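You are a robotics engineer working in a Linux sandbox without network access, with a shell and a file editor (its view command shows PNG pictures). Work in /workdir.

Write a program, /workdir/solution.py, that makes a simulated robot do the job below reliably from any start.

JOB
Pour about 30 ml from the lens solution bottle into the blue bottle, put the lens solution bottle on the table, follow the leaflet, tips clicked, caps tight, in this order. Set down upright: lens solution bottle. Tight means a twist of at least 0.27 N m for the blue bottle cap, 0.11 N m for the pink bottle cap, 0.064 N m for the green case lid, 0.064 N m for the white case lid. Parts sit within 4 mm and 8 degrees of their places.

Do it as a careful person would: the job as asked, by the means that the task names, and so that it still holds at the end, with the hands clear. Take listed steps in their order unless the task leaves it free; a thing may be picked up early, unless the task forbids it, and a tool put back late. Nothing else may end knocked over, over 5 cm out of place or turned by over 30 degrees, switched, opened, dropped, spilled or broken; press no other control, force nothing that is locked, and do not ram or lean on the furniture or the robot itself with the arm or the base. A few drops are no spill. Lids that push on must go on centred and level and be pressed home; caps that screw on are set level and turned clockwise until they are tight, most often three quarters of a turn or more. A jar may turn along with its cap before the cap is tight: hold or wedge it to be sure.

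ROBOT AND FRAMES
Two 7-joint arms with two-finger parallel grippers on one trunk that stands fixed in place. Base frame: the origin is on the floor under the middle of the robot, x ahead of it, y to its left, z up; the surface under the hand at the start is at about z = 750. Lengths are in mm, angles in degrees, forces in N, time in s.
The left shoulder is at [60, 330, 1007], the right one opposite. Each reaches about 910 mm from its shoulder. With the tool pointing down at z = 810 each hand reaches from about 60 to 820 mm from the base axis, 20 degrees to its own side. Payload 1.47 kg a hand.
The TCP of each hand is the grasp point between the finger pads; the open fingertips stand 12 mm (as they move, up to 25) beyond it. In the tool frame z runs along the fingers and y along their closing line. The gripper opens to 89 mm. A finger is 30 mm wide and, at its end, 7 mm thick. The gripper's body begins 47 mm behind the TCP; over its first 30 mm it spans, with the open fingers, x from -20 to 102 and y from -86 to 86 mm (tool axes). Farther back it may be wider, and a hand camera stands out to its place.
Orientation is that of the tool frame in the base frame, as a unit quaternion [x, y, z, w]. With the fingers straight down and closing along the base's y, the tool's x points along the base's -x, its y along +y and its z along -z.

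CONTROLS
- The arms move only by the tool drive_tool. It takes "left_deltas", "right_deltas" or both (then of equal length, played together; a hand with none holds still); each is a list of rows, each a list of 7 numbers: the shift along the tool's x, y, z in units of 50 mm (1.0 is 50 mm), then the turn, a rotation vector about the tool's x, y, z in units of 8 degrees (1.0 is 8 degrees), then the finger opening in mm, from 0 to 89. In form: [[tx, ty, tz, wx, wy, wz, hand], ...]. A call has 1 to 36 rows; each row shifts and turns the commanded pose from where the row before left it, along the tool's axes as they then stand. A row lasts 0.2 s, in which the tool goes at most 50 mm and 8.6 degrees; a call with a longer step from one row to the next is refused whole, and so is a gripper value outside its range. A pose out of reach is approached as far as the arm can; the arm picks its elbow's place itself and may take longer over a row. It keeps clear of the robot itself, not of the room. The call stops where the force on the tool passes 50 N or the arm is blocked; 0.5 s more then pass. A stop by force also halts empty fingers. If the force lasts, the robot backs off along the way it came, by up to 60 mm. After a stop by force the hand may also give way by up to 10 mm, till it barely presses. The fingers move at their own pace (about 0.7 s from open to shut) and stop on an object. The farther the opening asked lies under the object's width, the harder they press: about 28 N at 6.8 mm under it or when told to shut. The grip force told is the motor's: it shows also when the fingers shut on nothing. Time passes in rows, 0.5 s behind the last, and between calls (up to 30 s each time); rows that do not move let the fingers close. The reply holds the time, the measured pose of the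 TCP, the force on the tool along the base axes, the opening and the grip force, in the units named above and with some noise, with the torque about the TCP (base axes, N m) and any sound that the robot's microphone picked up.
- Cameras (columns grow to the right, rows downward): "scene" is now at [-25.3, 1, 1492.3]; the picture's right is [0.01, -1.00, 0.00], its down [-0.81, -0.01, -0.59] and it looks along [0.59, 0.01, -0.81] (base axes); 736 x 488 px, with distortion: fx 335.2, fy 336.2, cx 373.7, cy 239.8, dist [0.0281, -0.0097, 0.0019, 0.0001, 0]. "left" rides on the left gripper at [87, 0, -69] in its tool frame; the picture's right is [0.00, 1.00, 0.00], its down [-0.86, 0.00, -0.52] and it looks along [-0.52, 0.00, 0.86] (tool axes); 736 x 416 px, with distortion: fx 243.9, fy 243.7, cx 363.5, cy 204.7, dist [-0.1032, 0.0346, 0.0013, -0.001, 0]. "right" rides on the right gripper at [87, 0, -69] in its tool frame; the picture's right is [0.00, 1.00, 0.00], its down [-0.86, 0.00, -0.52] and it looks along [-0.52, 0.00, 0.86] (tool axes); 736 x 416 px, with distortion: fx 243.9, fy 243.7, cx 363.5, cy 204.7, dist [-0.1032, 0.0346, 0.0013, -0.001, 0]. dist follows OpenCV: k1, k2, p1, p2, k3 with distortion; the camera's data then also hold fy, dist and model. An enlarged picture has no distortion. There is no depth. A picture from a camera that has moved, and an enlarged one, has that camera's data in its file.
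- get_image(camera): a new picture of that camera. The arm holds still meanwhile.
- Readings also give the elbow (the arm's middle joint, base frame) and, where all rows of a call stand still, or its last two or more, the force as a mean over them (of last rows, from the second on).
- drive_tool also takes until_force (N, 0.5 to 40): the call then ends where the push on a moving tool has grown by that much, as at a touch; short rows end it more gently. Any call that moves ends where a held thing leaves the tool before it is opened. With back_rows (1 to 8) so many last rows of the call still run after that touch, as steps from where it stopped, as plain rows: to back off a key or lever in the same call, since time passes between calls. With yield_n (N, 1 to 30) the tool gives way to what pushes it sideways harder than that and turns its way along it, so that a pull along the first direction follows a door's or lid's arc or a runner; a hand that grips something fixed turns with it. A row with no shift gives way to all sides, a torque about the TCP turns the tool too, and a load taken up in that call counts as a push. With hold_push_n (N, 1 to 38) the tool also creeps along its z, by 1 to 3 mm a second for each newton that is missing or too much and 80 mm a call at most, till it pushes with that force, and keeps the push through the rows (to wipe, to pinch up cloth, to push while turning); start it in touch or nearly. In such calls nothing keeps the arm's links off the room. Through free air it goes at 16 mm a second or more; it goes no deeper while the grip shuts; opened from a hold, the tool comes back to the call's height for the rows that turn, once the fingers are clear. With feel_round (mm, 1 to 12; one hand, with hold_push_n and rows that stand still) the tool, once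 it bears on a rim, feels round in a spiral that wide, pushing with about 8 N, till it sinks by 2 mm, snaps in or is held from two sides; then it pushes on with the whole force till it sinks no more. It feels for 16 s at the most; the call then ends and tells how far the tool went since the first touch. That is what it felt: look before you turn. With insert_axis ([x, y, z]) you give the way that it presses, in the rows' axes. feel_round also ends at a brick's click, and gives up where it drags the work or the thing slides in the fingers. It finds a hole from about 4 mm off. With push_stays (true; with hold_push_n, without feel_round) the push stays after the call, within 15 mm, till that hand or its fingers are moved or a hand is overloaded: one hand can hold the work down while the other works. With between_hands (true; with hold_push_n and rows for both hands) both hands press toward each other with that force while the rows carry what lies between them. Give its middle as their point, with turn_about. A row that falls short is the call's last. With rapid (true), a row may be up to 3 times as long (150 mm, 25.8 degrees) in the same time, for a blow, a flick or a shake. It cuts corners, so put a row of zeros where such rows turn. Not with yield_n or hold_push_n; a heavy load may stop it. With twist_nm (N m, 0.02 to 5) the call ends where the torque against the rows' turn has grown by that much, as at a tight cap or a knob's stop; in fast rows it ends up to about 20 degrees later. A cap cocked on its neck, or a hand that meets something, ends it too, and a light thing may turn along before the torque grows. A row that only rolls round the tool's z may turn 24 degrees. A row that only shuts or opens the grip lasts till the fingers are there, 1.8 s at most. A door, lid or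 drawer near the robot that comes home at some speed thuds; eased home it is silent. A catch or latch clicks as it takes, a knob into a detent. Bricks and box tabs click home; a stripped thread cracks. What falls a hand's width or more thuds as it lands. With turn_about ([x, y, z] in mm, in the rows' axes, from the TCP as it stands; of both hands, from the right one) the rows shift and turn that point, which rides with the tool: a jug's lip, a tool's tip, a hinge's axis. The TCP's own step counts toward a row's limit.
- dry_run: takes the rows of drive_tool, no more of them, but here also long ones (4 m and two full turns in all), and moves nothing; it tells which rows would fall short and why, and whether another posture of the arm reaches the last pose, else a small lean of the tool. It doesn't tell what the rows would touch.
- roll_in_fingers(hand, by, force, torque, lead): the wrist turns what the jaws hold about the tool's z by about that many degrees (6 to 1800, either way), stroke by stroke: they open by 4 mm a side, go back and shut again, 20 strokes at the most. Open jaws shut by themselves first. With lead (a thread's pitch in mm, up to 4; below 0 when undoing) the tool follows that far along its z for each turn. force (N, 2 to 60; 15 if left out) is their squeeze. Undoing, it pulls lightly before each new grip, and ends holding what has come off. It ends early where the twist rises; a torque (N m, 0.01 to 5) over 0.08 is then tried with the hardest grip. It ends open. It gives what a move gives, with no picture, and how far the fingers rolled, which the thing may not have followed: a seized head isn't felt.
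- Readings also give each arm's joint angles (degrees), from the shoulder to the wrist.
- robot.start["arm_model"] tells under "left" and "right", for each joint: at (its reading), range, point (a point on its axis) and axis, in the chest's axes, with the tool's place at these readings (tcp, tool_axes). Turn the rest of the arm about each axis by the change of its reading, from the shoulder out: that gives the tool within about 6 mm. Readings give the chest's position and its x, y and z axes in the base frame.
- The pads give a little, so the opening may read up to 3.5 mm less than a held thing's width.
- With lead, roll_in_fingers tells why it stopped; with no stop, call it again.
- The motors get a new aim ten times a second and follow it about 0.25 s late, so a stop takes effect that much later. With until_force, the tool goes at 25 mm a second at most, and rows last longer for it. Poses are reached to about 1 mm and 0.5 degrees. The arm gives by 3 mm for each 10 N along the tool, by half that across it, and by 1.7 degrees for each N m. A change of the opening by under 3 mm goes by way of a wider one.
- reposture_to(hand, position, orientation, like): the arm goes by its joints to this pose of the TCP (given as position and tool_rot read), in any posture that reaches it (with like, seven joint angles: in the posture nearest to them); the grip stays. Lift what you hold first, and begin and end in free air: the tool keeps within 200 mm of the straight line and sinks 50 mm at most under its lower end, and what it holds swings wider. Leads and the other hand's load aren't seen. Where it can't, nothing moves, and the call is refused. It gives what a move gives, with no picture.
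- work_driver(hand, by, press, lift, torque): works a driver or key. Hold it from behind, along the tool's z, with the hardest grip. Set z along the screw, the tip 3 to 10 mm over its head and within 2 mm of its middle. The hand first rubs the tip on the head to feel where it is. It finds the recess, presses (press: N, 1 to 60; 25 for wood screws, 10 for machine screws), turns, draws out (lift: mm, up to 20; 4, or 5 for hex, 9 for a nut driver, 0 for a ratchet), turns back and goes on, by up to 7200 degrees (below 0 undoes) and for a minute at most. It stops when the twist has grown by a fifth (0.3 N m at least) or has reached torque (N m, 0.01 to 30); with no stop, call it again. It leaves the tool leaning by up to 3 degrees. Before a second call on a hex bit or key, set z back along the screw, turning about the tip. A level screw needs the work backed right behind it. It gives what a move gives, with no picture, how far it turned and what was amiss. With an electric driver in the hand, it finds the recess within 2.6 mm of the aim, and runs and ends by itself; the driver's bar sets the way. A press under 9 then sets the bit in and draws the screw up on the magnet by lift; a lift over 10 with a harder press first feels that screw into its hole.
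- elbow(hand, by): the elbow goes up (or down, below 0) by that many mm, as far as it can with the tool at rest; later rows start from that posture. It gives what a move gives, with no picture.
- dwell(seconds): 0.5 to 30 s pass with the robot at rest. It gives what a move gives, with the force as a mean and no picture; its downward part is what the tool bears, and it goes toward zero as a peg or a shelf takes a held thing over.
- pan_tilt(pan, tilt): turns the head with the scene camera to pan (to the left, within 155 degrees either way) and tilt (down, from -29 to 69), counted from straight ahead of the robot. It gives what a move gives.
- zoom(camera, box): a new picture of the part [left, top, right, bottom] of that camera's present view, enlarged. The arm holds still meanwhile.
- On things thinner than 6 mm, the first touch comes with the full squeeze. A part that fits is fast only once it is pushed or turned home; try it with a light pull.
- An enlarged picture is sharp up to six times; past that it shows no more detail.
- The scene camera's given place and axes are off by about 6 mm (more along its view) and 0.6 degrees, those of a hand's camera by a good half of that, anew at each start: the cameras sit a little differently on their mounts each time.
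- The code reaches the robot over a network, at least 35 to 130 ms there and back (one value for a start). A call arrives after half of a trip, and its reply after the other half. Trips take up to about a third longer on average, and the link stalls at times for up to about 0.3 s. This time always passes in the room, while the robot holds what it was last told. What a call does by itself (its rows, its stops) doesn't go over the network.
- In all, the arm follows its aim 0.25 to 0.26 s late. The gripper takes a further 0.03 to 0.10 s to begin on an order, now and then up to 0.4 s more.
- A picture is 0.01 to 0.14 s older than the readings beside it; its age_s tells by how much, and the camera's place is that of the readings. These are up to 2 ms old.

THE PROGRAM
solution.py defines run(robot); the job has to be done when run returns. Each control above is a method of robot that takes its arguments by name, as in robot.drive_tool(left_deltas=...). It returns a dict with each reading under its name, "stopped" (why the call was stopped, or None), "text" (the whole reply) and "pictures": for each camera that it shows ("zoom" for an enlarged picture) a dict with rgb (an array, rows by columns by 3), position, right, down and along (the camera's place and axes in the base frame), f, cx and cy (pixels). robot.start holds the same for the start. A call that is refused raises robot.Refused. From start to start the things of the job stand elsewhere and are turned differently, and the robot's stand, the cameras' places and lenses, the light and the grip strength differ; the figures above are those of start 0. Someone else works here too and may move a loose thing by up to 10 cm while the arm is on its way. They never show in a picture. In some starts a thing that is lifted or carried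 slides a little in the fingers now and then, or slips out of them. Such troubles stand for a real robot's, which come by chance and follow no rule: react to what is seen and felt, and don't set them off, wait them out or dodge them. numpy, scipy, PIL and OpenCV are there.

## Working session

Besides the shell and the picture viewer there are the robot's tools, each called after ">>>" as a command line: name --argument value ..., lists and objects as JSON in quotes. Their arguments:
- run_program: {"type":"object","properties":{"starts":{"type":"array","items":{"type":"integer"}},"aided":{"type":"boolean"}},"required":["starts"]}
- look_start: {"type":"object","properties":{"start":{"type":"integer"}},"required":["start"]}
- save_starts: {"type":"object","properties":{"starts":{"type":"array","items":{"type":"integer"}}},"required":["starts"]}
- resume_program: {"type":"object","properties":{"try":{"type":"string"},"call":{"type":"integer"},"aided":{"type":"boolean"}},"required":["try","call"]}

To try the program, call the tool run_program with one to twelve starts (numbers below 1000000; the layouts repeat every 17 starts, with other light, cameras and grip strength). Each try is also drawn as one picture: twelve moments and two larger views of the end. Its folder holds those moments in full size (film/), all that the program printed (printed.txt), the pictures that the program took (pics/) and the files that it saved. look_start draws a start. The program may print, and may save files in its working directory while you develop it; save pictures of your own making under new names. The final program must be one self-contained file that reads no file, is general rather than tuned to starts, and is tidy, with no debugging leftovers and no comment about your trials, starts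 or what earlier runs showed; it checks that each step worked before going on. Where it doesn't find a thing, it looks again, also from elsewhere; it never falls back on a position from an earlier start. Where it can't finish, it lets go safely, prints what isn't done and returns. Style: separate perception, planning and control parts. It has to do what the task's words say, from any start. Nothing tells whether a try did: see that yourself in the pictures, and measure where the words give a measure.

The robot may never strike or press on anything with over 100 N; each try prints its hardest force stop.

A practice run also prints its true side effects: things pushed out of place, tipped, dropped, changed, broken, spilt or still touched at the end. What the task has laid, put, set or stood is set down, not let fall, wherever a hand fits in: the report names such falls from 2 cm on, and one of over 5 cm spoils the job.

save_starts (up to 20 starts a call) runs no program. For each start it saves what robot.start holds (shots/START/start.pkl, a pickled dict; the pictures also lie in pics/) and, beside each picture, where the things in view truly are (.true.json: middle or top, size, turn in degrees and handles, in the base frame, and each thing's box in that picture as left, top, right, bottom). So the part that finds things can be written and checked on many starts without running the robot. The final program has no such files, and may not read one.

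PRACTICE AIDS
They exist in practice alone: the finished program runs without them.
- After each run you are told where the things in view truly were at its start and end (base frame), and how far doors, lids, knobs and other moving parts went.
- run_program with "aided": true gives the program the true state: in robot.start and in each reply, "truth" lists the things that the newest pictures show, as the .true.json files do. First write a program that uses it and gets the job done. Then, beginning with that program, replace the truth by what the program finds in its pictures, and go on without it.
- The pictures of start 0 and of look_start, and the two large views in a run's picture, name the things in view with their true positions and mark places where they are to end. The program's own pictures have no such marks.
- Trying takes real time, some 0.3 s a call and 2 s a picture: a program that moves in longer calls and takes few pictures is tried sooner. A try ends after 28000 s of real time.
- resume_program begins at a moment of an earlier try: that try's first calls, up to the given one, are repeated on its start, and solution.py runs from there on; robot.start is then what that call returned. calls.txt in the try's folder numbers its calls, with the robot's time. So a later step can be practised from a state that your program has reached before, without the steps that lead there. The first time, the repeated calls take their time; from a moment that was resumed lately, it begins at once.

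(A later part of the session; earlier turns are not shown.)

```bash
cd /workdir && cat src/c_reach.py src/c_steps.py
```

```text
# =============================================================================
# Planning: where an arm can go
# =============================================================================

TRAVEL_HEIGHT = 970.0
ARM_LENGTH, WRIST_OFFSET, WRIST_LENGTH = 632.0, 76.0, 247.0


class Chain:
    """An arm's kinematics. Like the robot's controller, it follows the tool by the least joint motion."""

    def __init__(self, start, name):
        model, origin, axes = start["arm_model"][name], start["chest position"], np.array(start["chest axes"])
        self.name = name
        self.readings = vec(*model["at"])
        self.points = origin + np.array([*model["point"], model["tcp"]]) @ axes
        self.axes = unit(np.array(model["axis"]) @ axes)
        self.tool = (np.array(model["tool_axes"]) @ axes).T
        self.low, self.high = np.array(model["range"]).T + [[8], [-8]]
        self.low[3] = 36.0  # The elbow is straight at 23 degrees.

    def forward(self, joints):
        """Points on the joints' axes with the TCP last, the axes, and the tool's orientation."""
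        turns = rot_about(self.axes * (joints - self.readings)[:, None])
        frames = np.array(list(itertools.accumulate(turns, np.matmul)))
        links = np.einsum("nij,nj->ni", frames, np.diff(self.points, axis=0))
        points = np.cumsum(np.vstack([self.points[0], links]), axis=0)
        return points, np.einsum("nij,nj->ni", frames, self.axes), frames[-1] @ self.tool

    def track(self, joints, pose):
        """The joints that take the tool on to a nearby pose; None if it is out of reach."""
        goal = pose.R
        for _ in range(6):
            points, axes, R = self.forward(joints)
            error = np.concatenate([(pose.p - points[-1]) / 300, np.radians(R @ turn_between(R, goal))])
            if np.linalg.norm(error) < 0.004:
                return joints
            jacobian = np.vstack([np.cross(axes, points[-1] - points[:-1]).T / 300, axes.T])
            change = np.degrees(jacobian.T @ np.linalg.solve(jacobian @ jacobian.T + 1e-4 * np.eye(6), error))
            joints = joints + change * min(1.0, 30.0 / np.abs(change).max())
        return None

    def slack(self, joints):
        return np.minimum(joints - self.low, self.high - joints)

    def spheres(self, joints):
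        """Centres and radii of spheres that fill the wrist, the forearm and the upper arm."""
        points, axes, _ = self.forward(joints)
        shoulder, elbow, wrist = points[0], points[3], points[4]
        bend = wrist + 0.55 * axes[4] * (axes[4] @ (elbow - wrist))
        centres = np.vstack([wrist + np.outer((-42, 0, 42), axes[5]), np.linspace(wrist, bend, 5)[1:],
                             np.linspace(bend, elbow, 4)[1:], np.linspace(elbow, shoulder, 4)[1:]])
        return centres, np.repeat([58.0, 56.0, 62.0, 70.0], [3, 4, 3, 3])


@dataclass(frozen=True, eq=False)
class Stance:
    """An arm at a pose, with its fingers' opening and what they hold (in the tool frame)."""
    chain: Chain
    pose: Pose
    joints: np.ndarray
    width: float
    load: Thing = None

    def spheres(self):
        centres, radii = hand_spheres(round(self.width))
        if self.load:
            surface = self.load.at(self.load.shape.surface)
            centres, radii = np.vstack([centres, surface]), np.concatenate([radii, np.full(len(surface), 0.5)])
        centres = self.pose.p + centres @ self.pose.R.T
        if self.joints is None:
            return centres, radii
        arm_centres, arm_radii = self.chain.spheres(self.joints)
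        return np.vstack([centres, arm_centres]), np.concatenate([radii, arm_radii])

    def facing(self, poses):
        """The same poses, their headings changed by whole turns to suit the last joint."""
        middle = np.mean([pose.heading for pose in poses])
        turns = wrap(middle, azimuth(poses[-1].p - SHOULDER[self.chain.name])) - middle
        return [pose.turned(turns) for pose in poses]

    def within_reach(self, pose):
        """A pose in the air, drawn toward the shoulder by as much as an upright hand falls short of it."""
        offset = pose.backed(WRIST_LENGTH).p - SHOULDER[self.chain.name]
        beyond = math.hypot(*offset[:2]) - WRIST_OFFSET - math.sqrt(max(ARM_LENGTH ** 2 - offset[2] ** 2, 0.0))
        return pose.shifted(-beyond * bearing(azimuth(offset))) if beyond > 0 else pose

    def along(self, path, step, turn, strict=True):
        """The stances on the way along a path; the last is None if the arm cannot follow."""
        stance, least = self, np.minimum(self.chain.slack(self.joints) - 1.0, 0.0)
        for goal in path:
            start = stance.pose
            spin = abs(goal.heading - start.heading) + abs(goal.tilt - start.tilt)
            count = math.ceil(max(np.linalg.norm(goal.p - start.p) / step, spin / turn))
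            for index in range(1, count + 1):
                pose = start.toward(goal, index / count)
                joints = self.chain.track(stance.joints, pose)
                if joints is None or (strict and np.any(self.chain.slack(joints) < least)):
                    yield None
                    return
                stance = replace(stance, pose=pose, joints=joints)
                yield stance

    def roughly_at(self, path):
        """The stance at a path's end, found in long strides; None if it is out of reach."""
        end = [self, *self.along(path, 250.0, 60.0, strict=False)][-1]
        return end if end and self.chain.slack(end.joints).min() > -3 else None

    def strain(self):
        """A cost that grows near the joints' limits."""
        return float(np.sum(np.maximum(1 - self.chain.slack(self.joints) / 25, 0) ** 2))


class Room:
    """What an arm has to keep clear of: the table, things on it, the leaflet and the other arm."""

    def __init__(self, world, other, ignored=()):
        self.world, self.other = world, other.spheres()
        columns = [(*shoulder[:2], 62.0, 900.0) for shoulder in SHOULDER.values()]
        if world:
            columns += [column for thing in world.others(*ignored) for column in thing.columns] + world.clutter
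        self.columns = np.array(columns)

    def gaps(self, stance):
        """The least distance to each column, the table, the leaflet and the other arm."""
        centres, radii = stance.spheres()
        gaps = np.full(len(self.columns) + 3, 60.0)
        low = centres[:, 2] - radii < self.columns[:, 3].max() + 20
        if low.any():
            flat = distance.cdist(centres[low, :2], self.columns[:, :2]) - self.columns[:, 2]
            above = centres[low, 2:] - self.columns[:, 3]
            outside = np.hypot(np.maximum(flat, 0), np.maximum(above, 0))
            gaps[:-3] = (outside + np.minimum(np.maximum(flat, above), 0) - radii[low, None]).min(axis=0)
        if self.world:
            gaps[-3] = (centres[:, 2] - radii - self.world.support(centres, radii / 3)).min()
            gaps[-2] = (self.world.off_leaflet(centres) - radii).min() - 8
        gaps[-1] = (distance.cdist(centres, self.other[0]) - radii[:, None] - self.other[1]).min() - 4
        return gaps


def crowding(gaps):
    """A cost that grows as things come close."""
    return float(np.sum(np.sort(np.maximum(1 - gaps / 20, 0) ** 2)[-8:]))


@dataclass(frozen=True, eq=False)
class Course:
    """A way (path) to the first of some working poses, the opening there, and the stance at the end."""
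    path: list
    poses: list
    width: float
    end: Stance
    cost: float


def walk(stance, path, room, margin):
    """The stance at a path's end; None if it is out of reach or passes closer to something than its ends."""
    stances = [stance, *stance.along(path, 20.0, 8.0)]
    if stances[-1] is None:
        return None
    needed = np.minimum(np.minimum(room.gaps(stance), np.maximum(room.gaps(stances[-1]), 1.0)) - 0.5, margin)
    return stances[-1] if all(np.all(room.gaps(between) >= needed) for between in stances) else None


def route(stance, goal, level, detour):
    """Up, over and down. An empty hand travels hanging from its wrist; a detour leads round the shoulder."""
    up, over = (stance.within_reach(pose.at_height(level)) if pose.p[2] < level else pose for pose in (stance.pose, goal))
    first, last = up, over
    if not stance.load:
        first, last = (stance.within_reach(Pose(at_height(pose.backed(200).p, pose.p[2]), pose.heading)) for pose in (up, over))
    middle = first.toward(last, 0.5)
    middle = middle.shifted(detour * bearing(azimuth(middle.backed(200).p - SHOULDER[stance.chain.name])))
    return [up, first, *[middle][:detour], last, over, goal]


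def courses(stance, options, room, lowest=TRAVEL_HEIGHT, **at_work):
    """The options (cost, working poses) that the arm can carry out, the most promising first.

    at_work: the opening or load that the hand has at the working poses, if they are not its present ones.
    """
    working, ranked = replace(stance, **at_work), []
    attempt = room.world.attempt if room.world else 0
    chance = np.random.default_rng(attempt)
    for cost, poses in options:
        if all(room.gaps(replace(working, pose=pose, joints=None)).min() > 0 for pose in poses[::-1]):
            poses = stance.facing(poses)
            if len(poses) > 1 and np.linalg.norm(stance.within_reach(poses[0]).p - poses[0].p) < 20:
                poses[0] = stance.within_reach(poses[0])
            first = working.roughly_at(route(stance, poses[0], lowest, 60)[2:])
            keys = [first, *first.along(poses[1:], 200.0, 60.0)] if first else [None]
            gaps = keys[-1] and np.min([room.gaps(key) for key in keys], axis=0)
            if keys[-1] and gaps.min() > 0:
                cost += crowding(gaps) + first.strain() + keys[-1].strain() + chance.uniform(0, 0.3 * attempt)
                ranked.append((cost + abs(poses[0].heading - stance.pose.heading) / 1000, poses, first))
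    for cost, poses, first in sorted(ranked, key=lambda entry: entry[0]):
        for detour, rise in itertools.product((0, 90, 180), (0, 45, 110, 180)) if walk(first, poses, room, 0.5) else ():
            path = route(stance, poses[0], lowest + rise, detour)
            there = walk(stance, path, room, 10.0)
            end = there and walk(replace(there, **at_work), poses, room, 0.5)
            if end:
                yield Course(path, poses, end.width, end, cost)
                break


def best_course(*arguments, **options):
    return next(courses(*arguments, **options), None)


# =============================================================================
# Planning: the poses for each kind of step
# =============================================================================

PARKED = {name: Pose(vec(250, 560 * side, 1150), 0.0) for name, side in SIDE.items()}
PARKED_JOINTS = vec(-50, -32, 0, 116, 0, 96, -50)
SIDE_GRIP = (70,)
ANY_GRIP = (0, -12, 12, -22, 22)


@dataclass(frozen=True)
class Grip:
    """The fingertips' height over a part's foot, and their opening before, during and after the hold."""
    height: float
    approach: float
    held: float
    release: float


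GRIPS = {BOTTLE: Grip(34, 48, 34.8, 44), TIP: Grip(12, 28, 10.5, 22), CAP: Grip(14, 45, 31.8, 39),
         LID: Grip(5, 42, 30.7, 35), CASE: Grip(10, 75, 62.8, 70), LENS_BOTTLE: Grip(72, OPEN, 65.2, OPEN)}


@dataclass(frozen=True)
class Seat:
    """Where a part's foot belongs on another part, how deep it goes in, and the push that takes it there."""
    base: str
    place: np.ndarray
    depth: float
    push: float


SEATS = {"case": Seat("caddy", SLOT, 7.0, 6.0)}
for colour, well in WELLS.items():
    SEATS[f"{colour} bottle"] = Seat("caddy", well, 24.0, 4.0)
    SEATS[f"{colour} tip"] = Seat(f"{colour} bottle", 69.0 * UP, 7.0, 16.0)
    SEATS[f"{colour} cap"] = Seat(f"{colour} tip", -2.0 * UP, 26.0, 3.0)
for colour, cup in CUPS.items():
    SEATS[f"{colour} lid"] = Seat("case", cup + 11.5 * UP, 6.5, 3.0)


def in_its_seat(name, world):
    base = world.things[SEATS[name].base]
    return Thing.named(name, base.at(SEATS[name].place), rot_z(base.yaw))


def grasp_pose(thing, heading, tilt=0.0):
    """From above for a small part; from the side, with the camera on top, for the lens bottle."""
    grip = GRIPS[thing.shape]
    if thing.shape is LENS_BOTTLE:
        return pose_with(vec(0, 0, 6), thing.at(grip.height * UP), heading, tilt)
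    if not thing.shape.round:
        heading = thing.yaw + 90 + 180 * round((heading - thing.yaw - 90) / 180)
    return pose_with(finger_reach(grip.held) * UP, thing.at((grip.height + abs(tilt) / 6) * UP), heading, tilt)


def before_grasp(thing, pose):
    if thing.shape is LENS_BOTTLE:
        return pose.backed(75)
    return pose.raised(thing.shape.height - GRIPS[thing.shape].height + 35)


def headings_for(thing):
    return range(0, 360, 10) if thing.shape.round else (thing.yaw - 90, thing.yaw + 90)


def pose_holding(load, target, heading):
    """The pose in which a held part stands upright at a target."""
    tilt = math.degrees(math.atan2(load.R[0, 2], -load.R[2, 2]))
    if not load.shape.round:
        heading = wrap(target.yaw - azimuth(Pose(load.p, 0.0, tilt).R @ load.R[:, 0]), heading)
    return pose_with(load.p, target.p, heading, tilt)


def carrying_height(stance, world):
    """The lowest height of the TCP at which a load passes over the loose parts."""
    tops = [thing.top[2] for thing in world.others("lens bottle", *world.seated)] + [world.things["caddy"].top[2]]
    load = stance.load.carried(stance.pose.p, stance.pose.R)
    return stance.pose.p[2] - load.at(load.shape.surface)[:, 2].min() + max(tops) + 14


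def pick_courses(stance, thing, room, tilts):
    """Ways to take a part; each ends with the part lifted."""
    grip = GRIPS[thing.shape]
    poses = [grasp_pose(thing, heading, tilt) for heading in headings_for(thing) for tilt in tilts]
    options = [(abs(pose.tilt - tilts[0]) / 10, [before_grasp(thing, pose), pose]) for pose in poses]
    for course in courses(replace(stance, width=grip.approach), options, room):
        pose = course.end.pose
        holding = replace(course.end, width=grip.held, load=thing.seen_from(pose.p, pose.R))
        lifted = list(holding.along([pose.raised(30)], 30.0, 8.0))[-1]
        if lifted:
            yield replace(course, end=lifted)


def put_course(stance, target, depth, room):
    """A way to bring the held part over a target, to lower it there and to let go."""
    load = stance.load
    poses = [pose_holding(load, target, heading) for heading in (headings_for(load) if load.shape.round else [0.0])]
    options = [(0, [pose.raised(depth + 35), pose.raised(depth), pose]) for pose in poses]
    return best_course(stance, options, room, carrying_height(stance, room.world), load=None, width=GRIPS[load.shape].release)


def transfer(stances, thing, targets, depth, world, tilts=(0,)):
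    """The best way for one arm to take a part to the first of some targets that can be reached: (pick, target)."""
    rooms = {name: Room(world, other_arm(stances, name), [thing.name]) for name in stances}
    picks = [pick for name, stance in stances.items()
             for pick in itertools.islice(pick_courses(stance, thing, rooms[name], tilts), 1 if thing.shape.round else 2)]
    for target in targets if picks else ():
        found = [(pick, put_course(pick.end, target, depth, rooms[pick.end.chain.name])) for pick in picks]
        found = [(pick.cost + put.cost, pick) for pick, put in found if put]
        if found:
            return min(found, key=lambda entry: entry[0])[1], target
    return None, None


def other_arm(stances, name):
    return next(stance for key, stance in stances.items() if key != name)


def standing_places(thing, world, near, room=None, count=12):
    """The part standing on free spots, well apart, near a wished place."""
    on_board, chosen = thing.shape is not LENS_BOTTLE, []
    for spot in free_spots(world, near, room or thing.shape.radius + 18, on_board, thing.name):
        if len(chosen) < count and all(flat_distance(spot, other) > 30 for other in chosen):
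            chosen.append(spot)
    yaws = [0.0] if thing.shape.round else [world.things["caddy"].yaw + turn for turn in (0, 90, 180)]
    return [Thing.named(thing.name, spot, rot_z(yaw)) for spot in chosen for yaw in yaws]


# ----- Caps and lids

def holding_pose(bottle, heading, tilt):
    return pose_with(vec(0, 0, 14), bottle.at(46 * UP), heading, tilt)


def turning_pose(thing, heading):
    return grasp_pose(thing, heading).raised(2.0 if thing.shape is CAP else 0.0)


def turning_course(stance, thing, room, spans):
    """A way to a cap or lid and the widest clockwise stroke for which there is room."""
    options = []
    for span, heading in itertools.product(spans, range(0, 360, 6 if min(spans) > 30 else 3)):
        start = turning_pose(thing, heading)
        stroke = [start.turned(-angle) for angle in np.linspace(0, span, 2 + span // 25)]
        options.append((120 / span, [before_grasp(thing, start), *stroke]))
    return best_course(stance, options, room, width=GRIPS[thing.shape].release + 1)


def capping_courses(stances, cap, bottle, world):
    """A way for one arm to hold the bottle from the side and for the other to turn its cap: (hold, turn)."""
    found = []
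    for name, stance in stances.items():
        turner = other_arm(stances, name)
        if not turning_course(turner, cap, Room(world, stance, [cap.name]), [36]):
            continue
        poses = [holding_pose(bottle, heading, tilt) for heading in range(0, 360, 8) for tilt in (70, 76, 82)]
        options = [(abs(pose.tilt - 76) / 20 + abs(wrap(pose.heading + 90 * SIDE[name])) / 120, [pose.backed(55), pose])
                   for pose in poses]
        holds = courses(replace(stance, width=48), options, Room(world, turner, [bottle.name, cap.name]))
        for hold in itertools.islice(holds, 12):
            turn = turning_course(turner, cap, Room(world, replace(hold.end, width=35), [cap.name]), [36, 60, 90])
            found += [(hold.cost + turn.cost, hold, turn)] if turn else []
            if len(found) % 3 == 0 and turn:
                break
    return min(found, key=lambda entry: entry[0])[1:] if found else (None, None)


def lid_course(stances, lid, world):
    found = [turning_course(stance, lid, Room(world, other_arm(stances, name), [lid.name]), [12, 18, 24, 36])
             for name, stance in stances.items()]
    return min(filter(None, found), key=lambda course: course.cost, default=None)


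# ----- Pouring

LIP_PATH = ((0, -70, 135), (45, -20, 75), (62, -2, 35), (70, 2, 17), (76, 4, 9.5), (95, 3, 8))


def pouring_pose(load, mouth, heading, lean):
    """The pose in which the held bottle leans by so much, its lip on LIP_PATH: (lean, past the mouth, over it)."""
    leans, past, over = np.transpose(LIP_PATH)
    place = mouth + np.interp(lean, leans, past) * bearing(heading) + np.interp(lean, leans, over) * UP
    lip = load.top + 11.0 * np.cross(load.R[:, 2], (0, 1, 0))
    return pose_with(lip, place, heading, pose_holding(load, load, heading).tilt - lean)


def watching_course(stance, bottle, heading, world, room):
    """A way to a pose from which the level in the bottle and the lip over it can be seen."""
    options = []
    columns = np.array([column for thing in world.others(bottle.name, "lens bottle") for column in thing.columns])
    for side, angle, length in itertools.product((-1, 1), range(40, 131, 10), (220, 260, 300)):
        pose = pose_looking_at(bottle.at(50 * UP), length, heading + side * angle, CAMERA_TILT - 62)
        sight = np.linspace(bottle.at(22 * UP), pose.p + pose.R @ CAMERA_PLACE, 20)
        near = distance.cdist(sight[:, :2], columns[:, :2]) < columns[:, 2] + 20
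        if not np.any(near & (sight[:, 2:] < columns[:, 3] + 4)):
            options.append((abs(angle - 85) / 40 + (length - 220) / 100, [pose]))
    return best_course(replace(stance, width=OPEN), options, room)


def pouring_courses(stance, watcher, bottle, world):
    """A way for the hand with the lens bottle to pour and for the other to watch: (pour, watch)."""
    options = [(0, [pouring_pose(stance.load, bottle.top, heading, lean) for lean in (0, 22, 45, 62, 70, 76, 88)])
               for heading in range(0, 360, 10)]
    room, found = Room(world, watcher, ["lens bottle"]), []
    for pour in itertools.islice(courses(stance, options, room, carrying_height(stance, world)), 10):
        watch = watching_course(watcher, bottle, pour.end.pose.heading, world, Room(world, pour.end, ["lens bottle"]))
        if watch and walk(pour.end, pour.poses[::-1], Room(world, watch.end, ["lens bottle"]), 0.5):
            found.append((pour.cost + watch.cost, pour, watch))
        if len(found) == 3:
            break
    return min(found, key=lambda entry: entry[0])[1:] if found else (None, None)


def lens_bottle_places(lens, world):
    return standing_places(lens, world, world.board.at(vec(230, 410, 0)))


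def pouring_places(pick, stances, world):
    """Where the blue bottle could be filled: where it stands, if that will do, and free spots on the board."""
    bottle, watcher = world.things["blue bottle"], other_arm(stances, pick.end.chain.name)
    for place in [bottle, *standing_places(bottle, world, vec(450, 120, 0), count=20)]:
        if pouring_courses(pick.end, watcher, place, replace(world, things={**world.things, bottle.name: place}))[0]:
            yield place


# ----- Looking

def survey_poses(name, attempt):
    """Views from above, from the hand's own side across the table; they differ from one attempt to the next."""
    offset = 45 * min(attempt, 1) * bearing(137 * attempt)
    return [pose_looking_at(vec(x, SIDE[name] * y, 780) + offset, 400, 0.0) for x, y in ((400, 420), (470, 150), (380, -130))]


def calibration_options(name, caddy):
    """For each of several very different views of the caddy, the poses that come near it."""
    ahead = azimuth(caddy.p - SHOULDER[name])
    for turn, tilt in ((-90, 5), (-35, 50), (0, 20), (35, 50), (90, 5)):
        yield [(abs(aside) / 20 + abs(lean) / 10 + (length - 270) / 60,
                [pose_looking_at(caddy.top, length, ahead + turn + aside, tilt + lean)])
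               for aside in (-40, -20, 0, 20, 40) for lean in (-10, 0, 15) for length in (270, 330)]
```

```bash
cd /workdir && cat src/d_arm.py src/e_handling.py src/f_assembly.py src/g_pouring.py
```

```text
# =============================================================================
# Control: one arm
# =============================================================================

class Setback(Exception):
    """A step did not work out; the caller may look again and repeat it."""


class Arm:
    """Drives one arm along poses and keeps track of what it has been told."""

    MAX_ROWS = 36

    def __init__(self, robot, name):
        self.robot, self.name = robot, name
        self.read(robot.start)
        self.opening = min(OPEN, self.width)
        roll = SIDE[name] * robot.start[name + "_joint angles"][6]
        self.aim = self.measured(azimuth(self.p - SHOULDER[name]) + roll)
        self.told_p, self.told_R, self.doubt = self.p, self.R, 0.5

    def read(self, reply):
        prefix = self.name + "_"
        self.reply = reply
        self.p = np.array(reply[prefix + "position"], float)
        self.R = Rotation.from_quat(reply[prefix + "tool_rot"]).as_matrix()
        self.width, self.joints = reply[prefix + "width"], vec(*reply[prefix + "joint angles"])
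        self.force = np.array(reply.get(prefix + "mean force", reply[prefix + "wrist_force"]), float)
        self.moment = np.array(reply[prefix + "moment"], float)

    def measured(self, heading_near):
        heading = wrap(azimuth(self.R[:, 1]) + 90.0, heading_near)
        tilt = math.degrees(math.atan2(self.R[:, 2] @ bearing(heading), -self.R[2, 2]))
        return Pose(self.p, heading, tilt)

    def rows(self, path, speed, turn, opening, ease=True):
        """The rows that lead along a path of poses, gently at each leg's ends."""
        rows, last, p, R = [], self.aim, self.told_p, self.told_R
        last = replace(last, p=p)
        for goal in path:
            spin = abs(goal.heading - last.heading) + abs(goal.tilt - last.tilt)
            spin += np.linalg.norm(turn_between(R, last.R))
            count = math.ceil(max(np.linalg.norm(goal.p - last.p) / speed, spin / turn, goal is path[-1]))
            shares = np.ones(count)
            if ease and count > 1:
                shares = np.concatenate([[0.35], np.ones(count - 1), [0.5, 0.15]])
            for share in np.cumsum(shares) / shares.sum():
                pose = last.toward(goal, share)
                rows.append([*(R.T @ (pose.p - p) / 50), *(turn_between(R, pose.R) / 8), opening])
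                p, R = pose.p, pose.R
            last = goal
        return [[float(value) for value in row] for row in rows]

    def shortfall(self, path):
        """Why the arm could not follow this path, or None if it can."""
        rows = self.rows(path, 150.0, 30.0, self.opening, ease=False)
        if len(rows) > self.MAX_ROWS:
            rows = self.rows(path, 400.0, 80.0, self.opening, ease=False)
        text = self.robot.dry_run(**{self.name + "_deltas": rows})["text"]
        return None if "every row is in reach" in text else text

    def drive(self, rows, **options):
        """Plays rows; tells whether all of them ran."""
        for first in range(0, len(rows), self.MAX_ROWS):
            self.read(self.robot.drive_tool(**{self.name + "_deltas": rows[first:first + self.MAX_ROWS]}, **options))
            if self.reply["stopped"] or "out of reach" in self.reply["text"]:
                self.forget_aim()
                return False
        return True

    def complaint(self):
        short = [line for line in self.reply["text"].splitlines() if "out of reach" in line]
        return self.reply["stopped"] or " ".join(short)

    def forget_aim(self):
        self.aim = self.measured(self.aim.heading)
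        self.told_p, self.told_R, self.doubt = self.p, self.R, 4.0

    def follow(self, path, speed=40.0, turn=7.5, opening=None, ease=True, **options):
        """Moves along a path; tells whether it got to the end."""
        if opening is not None:
            self.opening = opening
        rows = self.rows(path, speed, turn, self.opening, ease)
        self.aim = path[-1]
        self.told_p, self.told_R = self.aim.p, self.aim.R
        if not self.drive(rows, **options):
            return False
        if np.linalg.norm(self.force) < 5.0:
            self.learn_aim(0.3 + (50 * np.linalg.norm(rows[-1][:3]) / 6) ** 2)
        return True

    def learn_aim(self, noise):
        """In free air the tool scatters about the commanded pose, which shows where that is."""
        gain = self.doubt / (self.doubt + noise)
        self.told_p = self.told_p + gain * (self.p - self.told_p)
        self.told_R = self.told_R @ rot_about(gain * turn_between(self.told_R, self.R))
        self.doubt = (1 - gain) * self.doubt + 0.02

    def move(self, *path, **options):
        if not self.follow(list(path), **options):
            raise Setback(f"the {self.name} arm was held up: {self.complaint()}")

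    def settle(self, pose, within=0.4, tries=6):
        """Repeats small corrections, as the joints stick and slip, till the tool is at the pose."""
        for attempt in range(tries):
            error = pose.p - self.p
            if np.linalg.norm(error[:2]) < within and abs(error[2]) < 1.0:
                return
            self.move(pose.shifted(np.clip(0.6 * error, -0.6, 0.6) * (attempt > 0)), speed=3.0)

    def touch(self, goal, force, speed=1.0):
        """Moves slowly toward a pose; tells whether something was met on the way."""
        start = self.aim
        if self.follow([goal], speed=speed, ease=False, until_force=force):
            return False
        if not self.reply["stopped"]:
            raise Setback(f"the {self.name} arm cannot reach")
        line = unit(goal.p - start.p)
        self.aim = replace(goal, p=start.p + line * (line @ (self.p - start.p)))
        self.told_p, self.told_R, self.doubt = self.aim.p, self.aim.R, 0.3
        return True

    def hold_still(self, count=3, **options):
        return self.drive([[0.0] * 6 + [float(self.opening)]] * count, **options)

    def grip(self, opening):
        self.opening = opening
        self.hold_still(2)
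        return self.width


class Hand(Arm):
    """An arm with its camera and with the part that it holds (load, in the tool frame)."""

    def __init__(self, robot, name):
        super().__init__(robot, name)
        self.chain, self.camera, self.load = Chain(robot.start, name), Camera(), None
        self.first_view, self.first_p, self.first_R = View(robot.start["pictures"][name], self.camera), self.p, self.R

    @property
    def stance(self):
        return Stance(self.chain, self.aim, self.joints, min(self.width, OPEN), self.load)

    @property
    def held(self):
        return self.load.carried(self.p, self.R)

    def view_of(self, picture):
        centres, radii = hand_spheres(round(min(self.width, OPEN)))
        return View(picture, self.camera, (self.p + centres @ self.R.T, radii))

    def glance(self):
        return self.view_of(self.robot.get_image(camera=self.name)["pictures"][self.name])

    def look(self, point, radius):
        """An enlarged picture of what lies round a point."""
        as_at_first = self.first_p + self.first_R @ self.R.T @ (point - self.p)
        centre, half = self.first_view.project(as_at_first), radius / self.first_view.pixel_size(as_at_first)
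        box = np.clip([centre - half * vec(1.3, 1), centre + half * vec(1.3, 1)], 0, self.first_view.rgb.shape[1::-1])
        if np.min(box[1] - box[0]) < 12:
            raise Setback(f"the {self.name} camera cannot see the place")
        return self.view_of(self.robot.zoom(camera=self.name, box=box.ravel().tolist())["pictures"]["zoom"])

    def travel(self, path, **options):
        """A longer move, checked with the robot beforehand and slower with a bottle in the hand."""
        reason = self.shortfall(path)
        if reason:
            raise Setback(reason)
        if self.load and self.load.shape in (BOTTLE, LENS_BOTTLE):
            options.update(speed=24.0, turn=6.0)
        self.move(*path, **options)

    def untwist(self):
        """Takes the parked arm back to its usual posture."""
        if np.abs(self.joints - PARKED_JOINTS).max() > 10:
            pose = PARKED[self.name]
            self.read(self.robot.reposture_to(hand=self.name, position=pose.p.tolist(), like=PARKED_JOINTS.tolist(),
                                              orientation=Rotation.from_matrix(pose.R).as_quat().tolist()))
            self.aim = pose
            self.told_p, self.told_R, self.doubt = pose.p, pose.R, 2.0


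# =============================================================================
# Control: looking, taking and putting down with two hands
# =============================================================================

class Handling:
    """The two hands, what they know of the world, and the moves that all steps are made of."""

    def __init__(self, robot):
        self.robot = robot
        self.hands = {name: Hand(robot, name) for name in SIDE}
        self.world = None

    def other(self, hand):
        return next(other for other in self.hands.values() if other is not hand)

    def stances(self):
        return {name: hand.stance for name, hand in self.hands.items()}

    def room(self, hand, *ignored):
        return Room(self.world, self.other(hand).stance, ignored)

    def thing(self, name):
        if name not in self.world.things:
            raise Setback(f"the {name} was not found")
        return self.world.things[name]

    # ----- Moving

    def start_course(self, course):
        """Takes the course's hand to its first working pose."""
        if course is None:
            raise Setback("no arm has a clear way")
        hand = self.hands[course.end.chain.name]
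        hand.travel(course.path, opening=None if hand.load else course.width)
        return hand

    def go(self, hand, pose, *ignored):
        lowest = carrying_height(hand.stance, self.world) if hand.load else TRAVEL_HEIGHT
        self.start_course(best_course(hand.stance, [(0, [pose])], self.room(hand, *ignored), lowest))

    def check_way(self, hand, path, *ignored):
        if not walk(hand.stance, path, self.room(hand, *ignored), 0.5):
            raise Setback(f"there is no room for the {hand.name} hand")

    def park(self, hand):
        if flat_distance(hand.p, PARKED[hand.name].p) > 20:
            self.go(hand, PARKED[hand.name])
        hand.untwist()
        if hand.opening != OPEN:
            hand.grip(OPEN)

    def park_empty_hands(self):
        for hand in sorted(self.hands.values(), key=lambda hand: -hand.p[2]):
            if not hand.load:
                self.park(hand)

    # ----- Looking

    def survey(self, attempt):
        """Looks over the whole table and finds the parts that are neither held nor seated."""
        views = []
        for hand in self.hands.values():
            own = [hand.glance().without([hand.held])] if hand.load else []
            for pose in () if hand.load else survey_poses(hand.name, attempt):
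                course = best_course(hand.stance, [(0, [pose])], self.room(hand), pose.p[2])
                if course:
                    own.append(self.start_course(course).glance())
            for view in own:
                view.hide_spheres(*self.other(hand).stance.spheres())
            if not self.world:
                hand.camera.board_colour = board_colour(own)
            if not hand.load:
                self.park(hand)
            views += own
        world = self.world or find_workplace(views)
        if world.board.match < 0.2:
            raise Setback("the work board was not found")
        held = [hand.load.name for hand in self.hands.values() if hand.load]
        find_parts([name for name in PARTS if name not in (*held, *world.seated)], views, world)
        if not self.world:
            world.clutter = find_clutter(world)
        self.world = world

    def calibrate_camera(self, hand):
        caddy, views = self.thing("caddy"), []
        for options in calibration_options(hand.name, caddy):
            course = best_course(hand.stance, options, self.room(hand))
            if course:
                views.append(unobstructed(self.start_course(course).look(caddy.top, 95), caddy, self.world.others()))
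        self.park(hand)
        camera = copy.copy(hand.camera)
        caddy = calibrate(hand.camera, views, caddy) if len(views) > 2 else replace(caddy, match=0.0)
        if caddy.match < 0.5 or min(refine(caddy, [view], reach=1.0).match for view in views) < 0.4:
            hand.camera.shift, hand.camera.twist = camera.shift, camera.twist
            self.world.update(replace(self.thing("caddy"), match=0.0))
            raise Setback("the views of the caddy do not agree")
        self.world.update(caddy)

    def locate(self, hand, name, reach):
        """Takes a close look at a part where it was last seen."""
        thing = self.thing(name)
        view = hand.look(thing.middle, max(1.2 * thing.shape.radius, 0.55 * thing.shape.height) + reach + 5)
        view.hide_spheres(*self.other(hand).stance.spheres())
        others = self.world.others(name) + [hand.held for hand in self.hands.values() if hand.load]
        found = locate(thing, unobstructed(view, thing, others), reach)
        if found.match < (0.35 if thing.shape in (BOTTLE, LENS_BOTTLE) else 0.55):
            self.world.update(replace(thing, match=0.0))
            raise Setback(f"the {name} is not where it was")
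        return self.world.update(found)

    def see_load(self, hand):
        held = hand.held
        view = hand.look(held.middle, max(held.shape.radius, 0.5 * held.shape.height) + 14)
        return locate_in_hand(hand.load, view, hand.p, hand.R)

    # ----- Taking and putting down

    def take(self, course, name):
        """Picks up a part along a planned course; returns the hand."""
        hand = self.start_course(course)
        heading, tilt = course.end.pose.heading, course.end.pose.tilt
        thing = self.locate(hand, name, 18)
        pose = grasp_pose(thing, heading, tilt)
        before = hand.stance.within_reach(before_grasp(thing, pose))
        self.check_way(hand, [before, pose], name)
        hand.move(before, speed=15.0)
        if hand.touch(pose, 6.0, speed=5.0):
            hand.move(before, speed=10.0)
            raise Setback(f"the fingers met something at the {name}")
        try:
            if thing.shape is not LENS_BOTTLE:
                thing = self.locate(hand, name, 4)
            pose = grasp_pose(thing, heading, tilt)
            hand.settle(pose, within=0.7)
            self.close_on(hand, thing)
        except Setback:
            hand.move(before, speed=10.0)
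            raise
        load = thing.seen_from(hand.p, hand.R)
        hand.load = load.moved(-load.at(GRIPS[load.shape].height * UP) * (0, 1, 0))
        del self.world.things[name]
        if thing.shape is LENS_BOTTLE:
            hand.glance()
        hand.move(pose.raised(30), speed=8.0)
        return hand

    def close_on(self, hand, thing):
        grip, opening = GRIPS[thing.shape], hand.opening
        if abs(hand.grip(0.0) - grip.held) > 3.0:
            hand.grip(opening)
            raise Setback(f"the fingers did not close on the {thing.name}")

    def let_go(self, hand):
        """Opens the fingers and draws them clear of the part."""
        thing = self.world.update(hand.held)
        hand.load = None
        hand.grip(GRIPS[thing.shape].release)
        hand.move(hand.stance.within_reach(before_grasp(thing, hand.aim)), speed=10.0)

    def put_down(self, hand, targets):
        """Stands the held part on the first of some free places that the hand can reach."""
        for target in targets:
            course = put_course(hand.stance, target, 0.0, self.room(hand))
            if course:
                break
        else:
            raise Setback(f"there is no place for the {hand.load.name}")
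        self.start_course(course)
        self.see_load(hand)
        pose = pose_holding(hand.load, target, hand.aim.heading)
        hand.move(pose.raised(12), speed=10.0)
        if not hand.touch(pose.raised(-12), 3.0):
            raise Setback(f"the {target.name} did not meet the table")
        target = replace(target, p=at_height(hand.held.p, target.p[2]), match=1.0)
        self.let_go(hand)
        self.world.update(target)
        self.locate(hand, target.name, 8)

    def move_part(self, name, targets, tilts=ANY_GRIP):
        course, target = transfer(self.stances(), self.thing(name), targets, 0.0, self.world, tilts)
        hand = self.take(course, name)
        self.put_down(hand, [target, *targets])
        self.park(hand)


# =============================================================================
# Control: the steps of the leaflet
# =============================================================================

PECKS = [np.zeros(3)] + [reach * bearing(angle) for reach in (0.9, 1.8) for angle in (0, 180, 90, 270)]
TIGHT = {"blue cap": 0.27, "pink cap": 0.11, "green lid": 0.064, "white lid": 0.064}


class Assembly(Handling):
    """Seats the parts in the caddy and screws the caps and lids tight."""

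    def fetch(self, name):
        """Takes a part in a hand that can bring it to its seat, if need be by way of the board's middle."""
        for hand in self.hands.values():
            if hand.load:
                return hand
        for _ in range(2):
            thing = self.thing(name)
            course, _ = transfer(self.stances(), thing, [in_its_seat(name, self.world)], SEATS[name].depth, self.world)
            if course:
                return self.take(course, name)
            self.move_part(name, standing_places(thing, self.world, vec(400, 0, 0)))
        raise Setback(f"no arm can bring the {name} to its place")

    def seat(self, name):
        seat = SEATS[name]
        hand = self.fetch(name)
        self.start_course(put_course(hand.stance, in_its_seat(name, self.world), seat.depth, self.room(hand)))
        heading, over = hand.aim.heading, hand.aim
        hand.move(over.shifted(-12 * bearing(heading)), speed=10.0)
        self.locate(hand, "caddy", 12)
        if seat.base != "caddy":
            self.locate(hand, seat.base, 4)
        self.see_load(hand)
        target = in_its_seat(name, self.world)
        self.insert(hand, pose_holding(hand.load, target, heading), seat)
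        self.let_go(hand)
        self.world.update(replace(target, match=1.0))
        self.world.seated.add(name)
        self.locate(hand, name, 4)
        self.park(hand)

    def insert(self, hand, pose, seat):
        """Lowers the part by touch; where it catches on a rim, tries again a little to the side."""
        for offset in PECKS:
            entry = pose.shifted(offset).raised(seat.depth + 2.5)
            hand.move(entry.raised(2), speed=8.0)
            hand.settle(entry)
            hand.touch(pose.shifted(offset).raised(-4 - 0.3 * seat.push), seat.push, speed=1.5)
            if hand.p[2] < pose.p[2] + 2.0:
                return
            hand.move(hand.aim.at_height(entry.p[2]), speed=5.0)
        hand.move(entry.raised(30), speed=8.0)
        raise Setback(f"the {hand.load.name} does not go in")

    def tighten_cap(self, name):
        bottle = self.thing(name.replace("cap", "bottle"))
        hold, turn = capping_courses(self.stances(), self.thing(name), bottle, self.world)
        holder = self.start_course(hold)
        self.locate(holder, name, 8)
        shift = (self.thing(name).p - bottle.p) * (1, 1, 0)
        before, pose = (pose.shifted(shift) for pose in hold.poses)
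        holder.move(before, speed=10.0)
        try:
            if holder.touch(pose, 6.0, speed=4.0):
                raise Setback(f"the fingers met something at the {bottle.name}")
            holder.settle(pose, within=0.6)
            self.close_on(holder, bottle)
            self.screw(name, turn)
        finally:
            holder.grip(hold.width)
            holder.move(before, speed=10.0)
        self.park_empty_hands()

    def tighten_lid(self, name):
        self.screw(name, lid_course(self.stances(), self.thing(name), self.world))
        self.park_empty_hands()

    def screw(self, name, course):
        """Turns a cap or lid clockwise, stroke by stroke, till it is well past the twist that counts as tight."""
        hand = self.start_course(course)
        thing = self.locate(hand, name, 6)
        first, last = course.poses[1].heading, course.poses[-1].heading
        start, before = turning_pose(thing, first), hand.aim
        try:
            hand.move(start.raised(before.p[2] - start.p[2] - 20), speed=10.0)
            if hand.touch(start, 6.0, speed=3.0):
                raise Setback(f"the fingers met something at the {name}")
            hand.settle(start)
            turned, twist = 0.0, 0.0
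            while twist < TIGHT[name] * 1.3 + 0.07 and turned < 900:
                self.close_on(hand, thing)
                twist = self.stroke(hand, start.turned(last - first).raised(-1.5), TIGHT[name] * 1.3 + 0.07, twist)
                turned += first - hand.aim.heading
                hand.grip(course.width)
                hand.move(start, ease=False)
        finally:
            hand.grip(course.width)
            hand.move(before, speed=10.0)
        self.locate(hand, name, 4)

    def stroke(self, hand, end, wanted, twist):
        """One clockwise stroke, quick while the thread runs free and in small steps after; returns the twist."""
        if twist < 0.05:
            hand.follow([end], ease=False, twist_nm=0.08)
            twist = self.twist(hand)
        while twist < wanted and hand.aim.heading > end.heading + 1:
            hand.move(replace(end, heading=max(hand.aim.heading - 2.5, end.heading)), ease=False)
            twist = self.twist(hand)
        return twist

    def twist(self, hand):
        readings = [hand.moment[2]]
        while np.mean(readings) > 0.04 and len(readings) < 3:
            hand.hold_still(1)
            readings.append(hand.moment[2])
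        return np.mean(readings)


# =============================================================================
# Control: pouring
# =============================================================================

DOSE = 30.0


class Pouring(Handling):
    """Fills the blue bottle with one hand while the other hand's camera watches the level."""

    filled = 0.0

    def take_lens_bottle(self):
        """Takes the lens bottle, after moving the blue bottle if the arms have no room to pour where it stands."""
        for _ in range(3):
            lens, bottle = self.thing("lens bottle"), self.thing("blue bottle")
            pick, _ = transfer(self.stances(), lens, lens_bottle_places(lens, self.world), 0.0, self.world, SIDE_GRIP)
            places = pouring_places(pick, self.stances(), self.world) if pick else iter(())
            first = next(places, None)
            if first is bottle:
                return self.take(pick, lens.name)
            if first:
                self.move_part(bottle.name, [first, *itertools.islice(places, 2)])
        raise Setback("there is no way to pour")

    def weigh(self, hand, count=4):
        return -np.mean([self.robot.dwell(seconds=5)[hand.name + "_mean force"][2] for _ in range(count)])

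    def fill(self):
        hand = self.take_lens_bottle()
        watcher = self.other(hand)
        pour, watch = pouring_courses(hand.stance, watcher.stance, self.thing("blue bottle"), self.world)
        self.start_course(watch)
        self.start_course(pour)
        heading = hand.aim.heading
        bottle = self.locate(watcher, "blue bottle", 10)
        at = functools.partial(pouring_pose, hand.load, bottle.top, heading)
        for lean in (22, 45, 62, 70):
            hand.move(at(lean), speed=15.0, turn=3.0)
            hand.glance()
        weight = self.weigh(hand, 12)
        lean = 75.0
        hand.move(at(lean), speed=3.0, turn=1.0)
        watcher.look(bottle.top, 60)
        empty = far_wall(watcher.look(bottle.at(45 * UP), 48), bottle)
        while self.filled < DOSE - 5 and lean < 90:
            lean += 0.25
            hand.move(at(lean), ease=False)
            self.filled = volume_risen_to(empty, far_wall(watcher.look(bottle.at(45 * UP), 48), bottle))
            log('  v%d lean %.2f/%.2f' % (D.n, lean, hand.held.lean), '%.1f' % self.filled, hand.p - hand.aim.p)
        hand.move(at(lean - 8), turn=4.0, ease=False)
        hand.move(at(70), turn=4.0)
        for _ in range(3):
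            self.filled = volume_risen_to(empty, far_wall(watcher.look(bottle.at(45 * UP), 48), bottle))
            log('  v%d final %.1f' % (D.n, self.filled))
            self.robot.dwell(seconds=1)
        log('weight %.3f poured %.1f' % (weight, (weight - self.weigh(hand, 12)) / 0.00981))
        hand.move(*[at(lean) for lean in (62, 45, 22, 0)], speed=15.0, turn=3.0)
        self.park(watcher)
        self.put_down(hand, lens_bottle_places(hand.held, self.world))
        self.park(hand)
```

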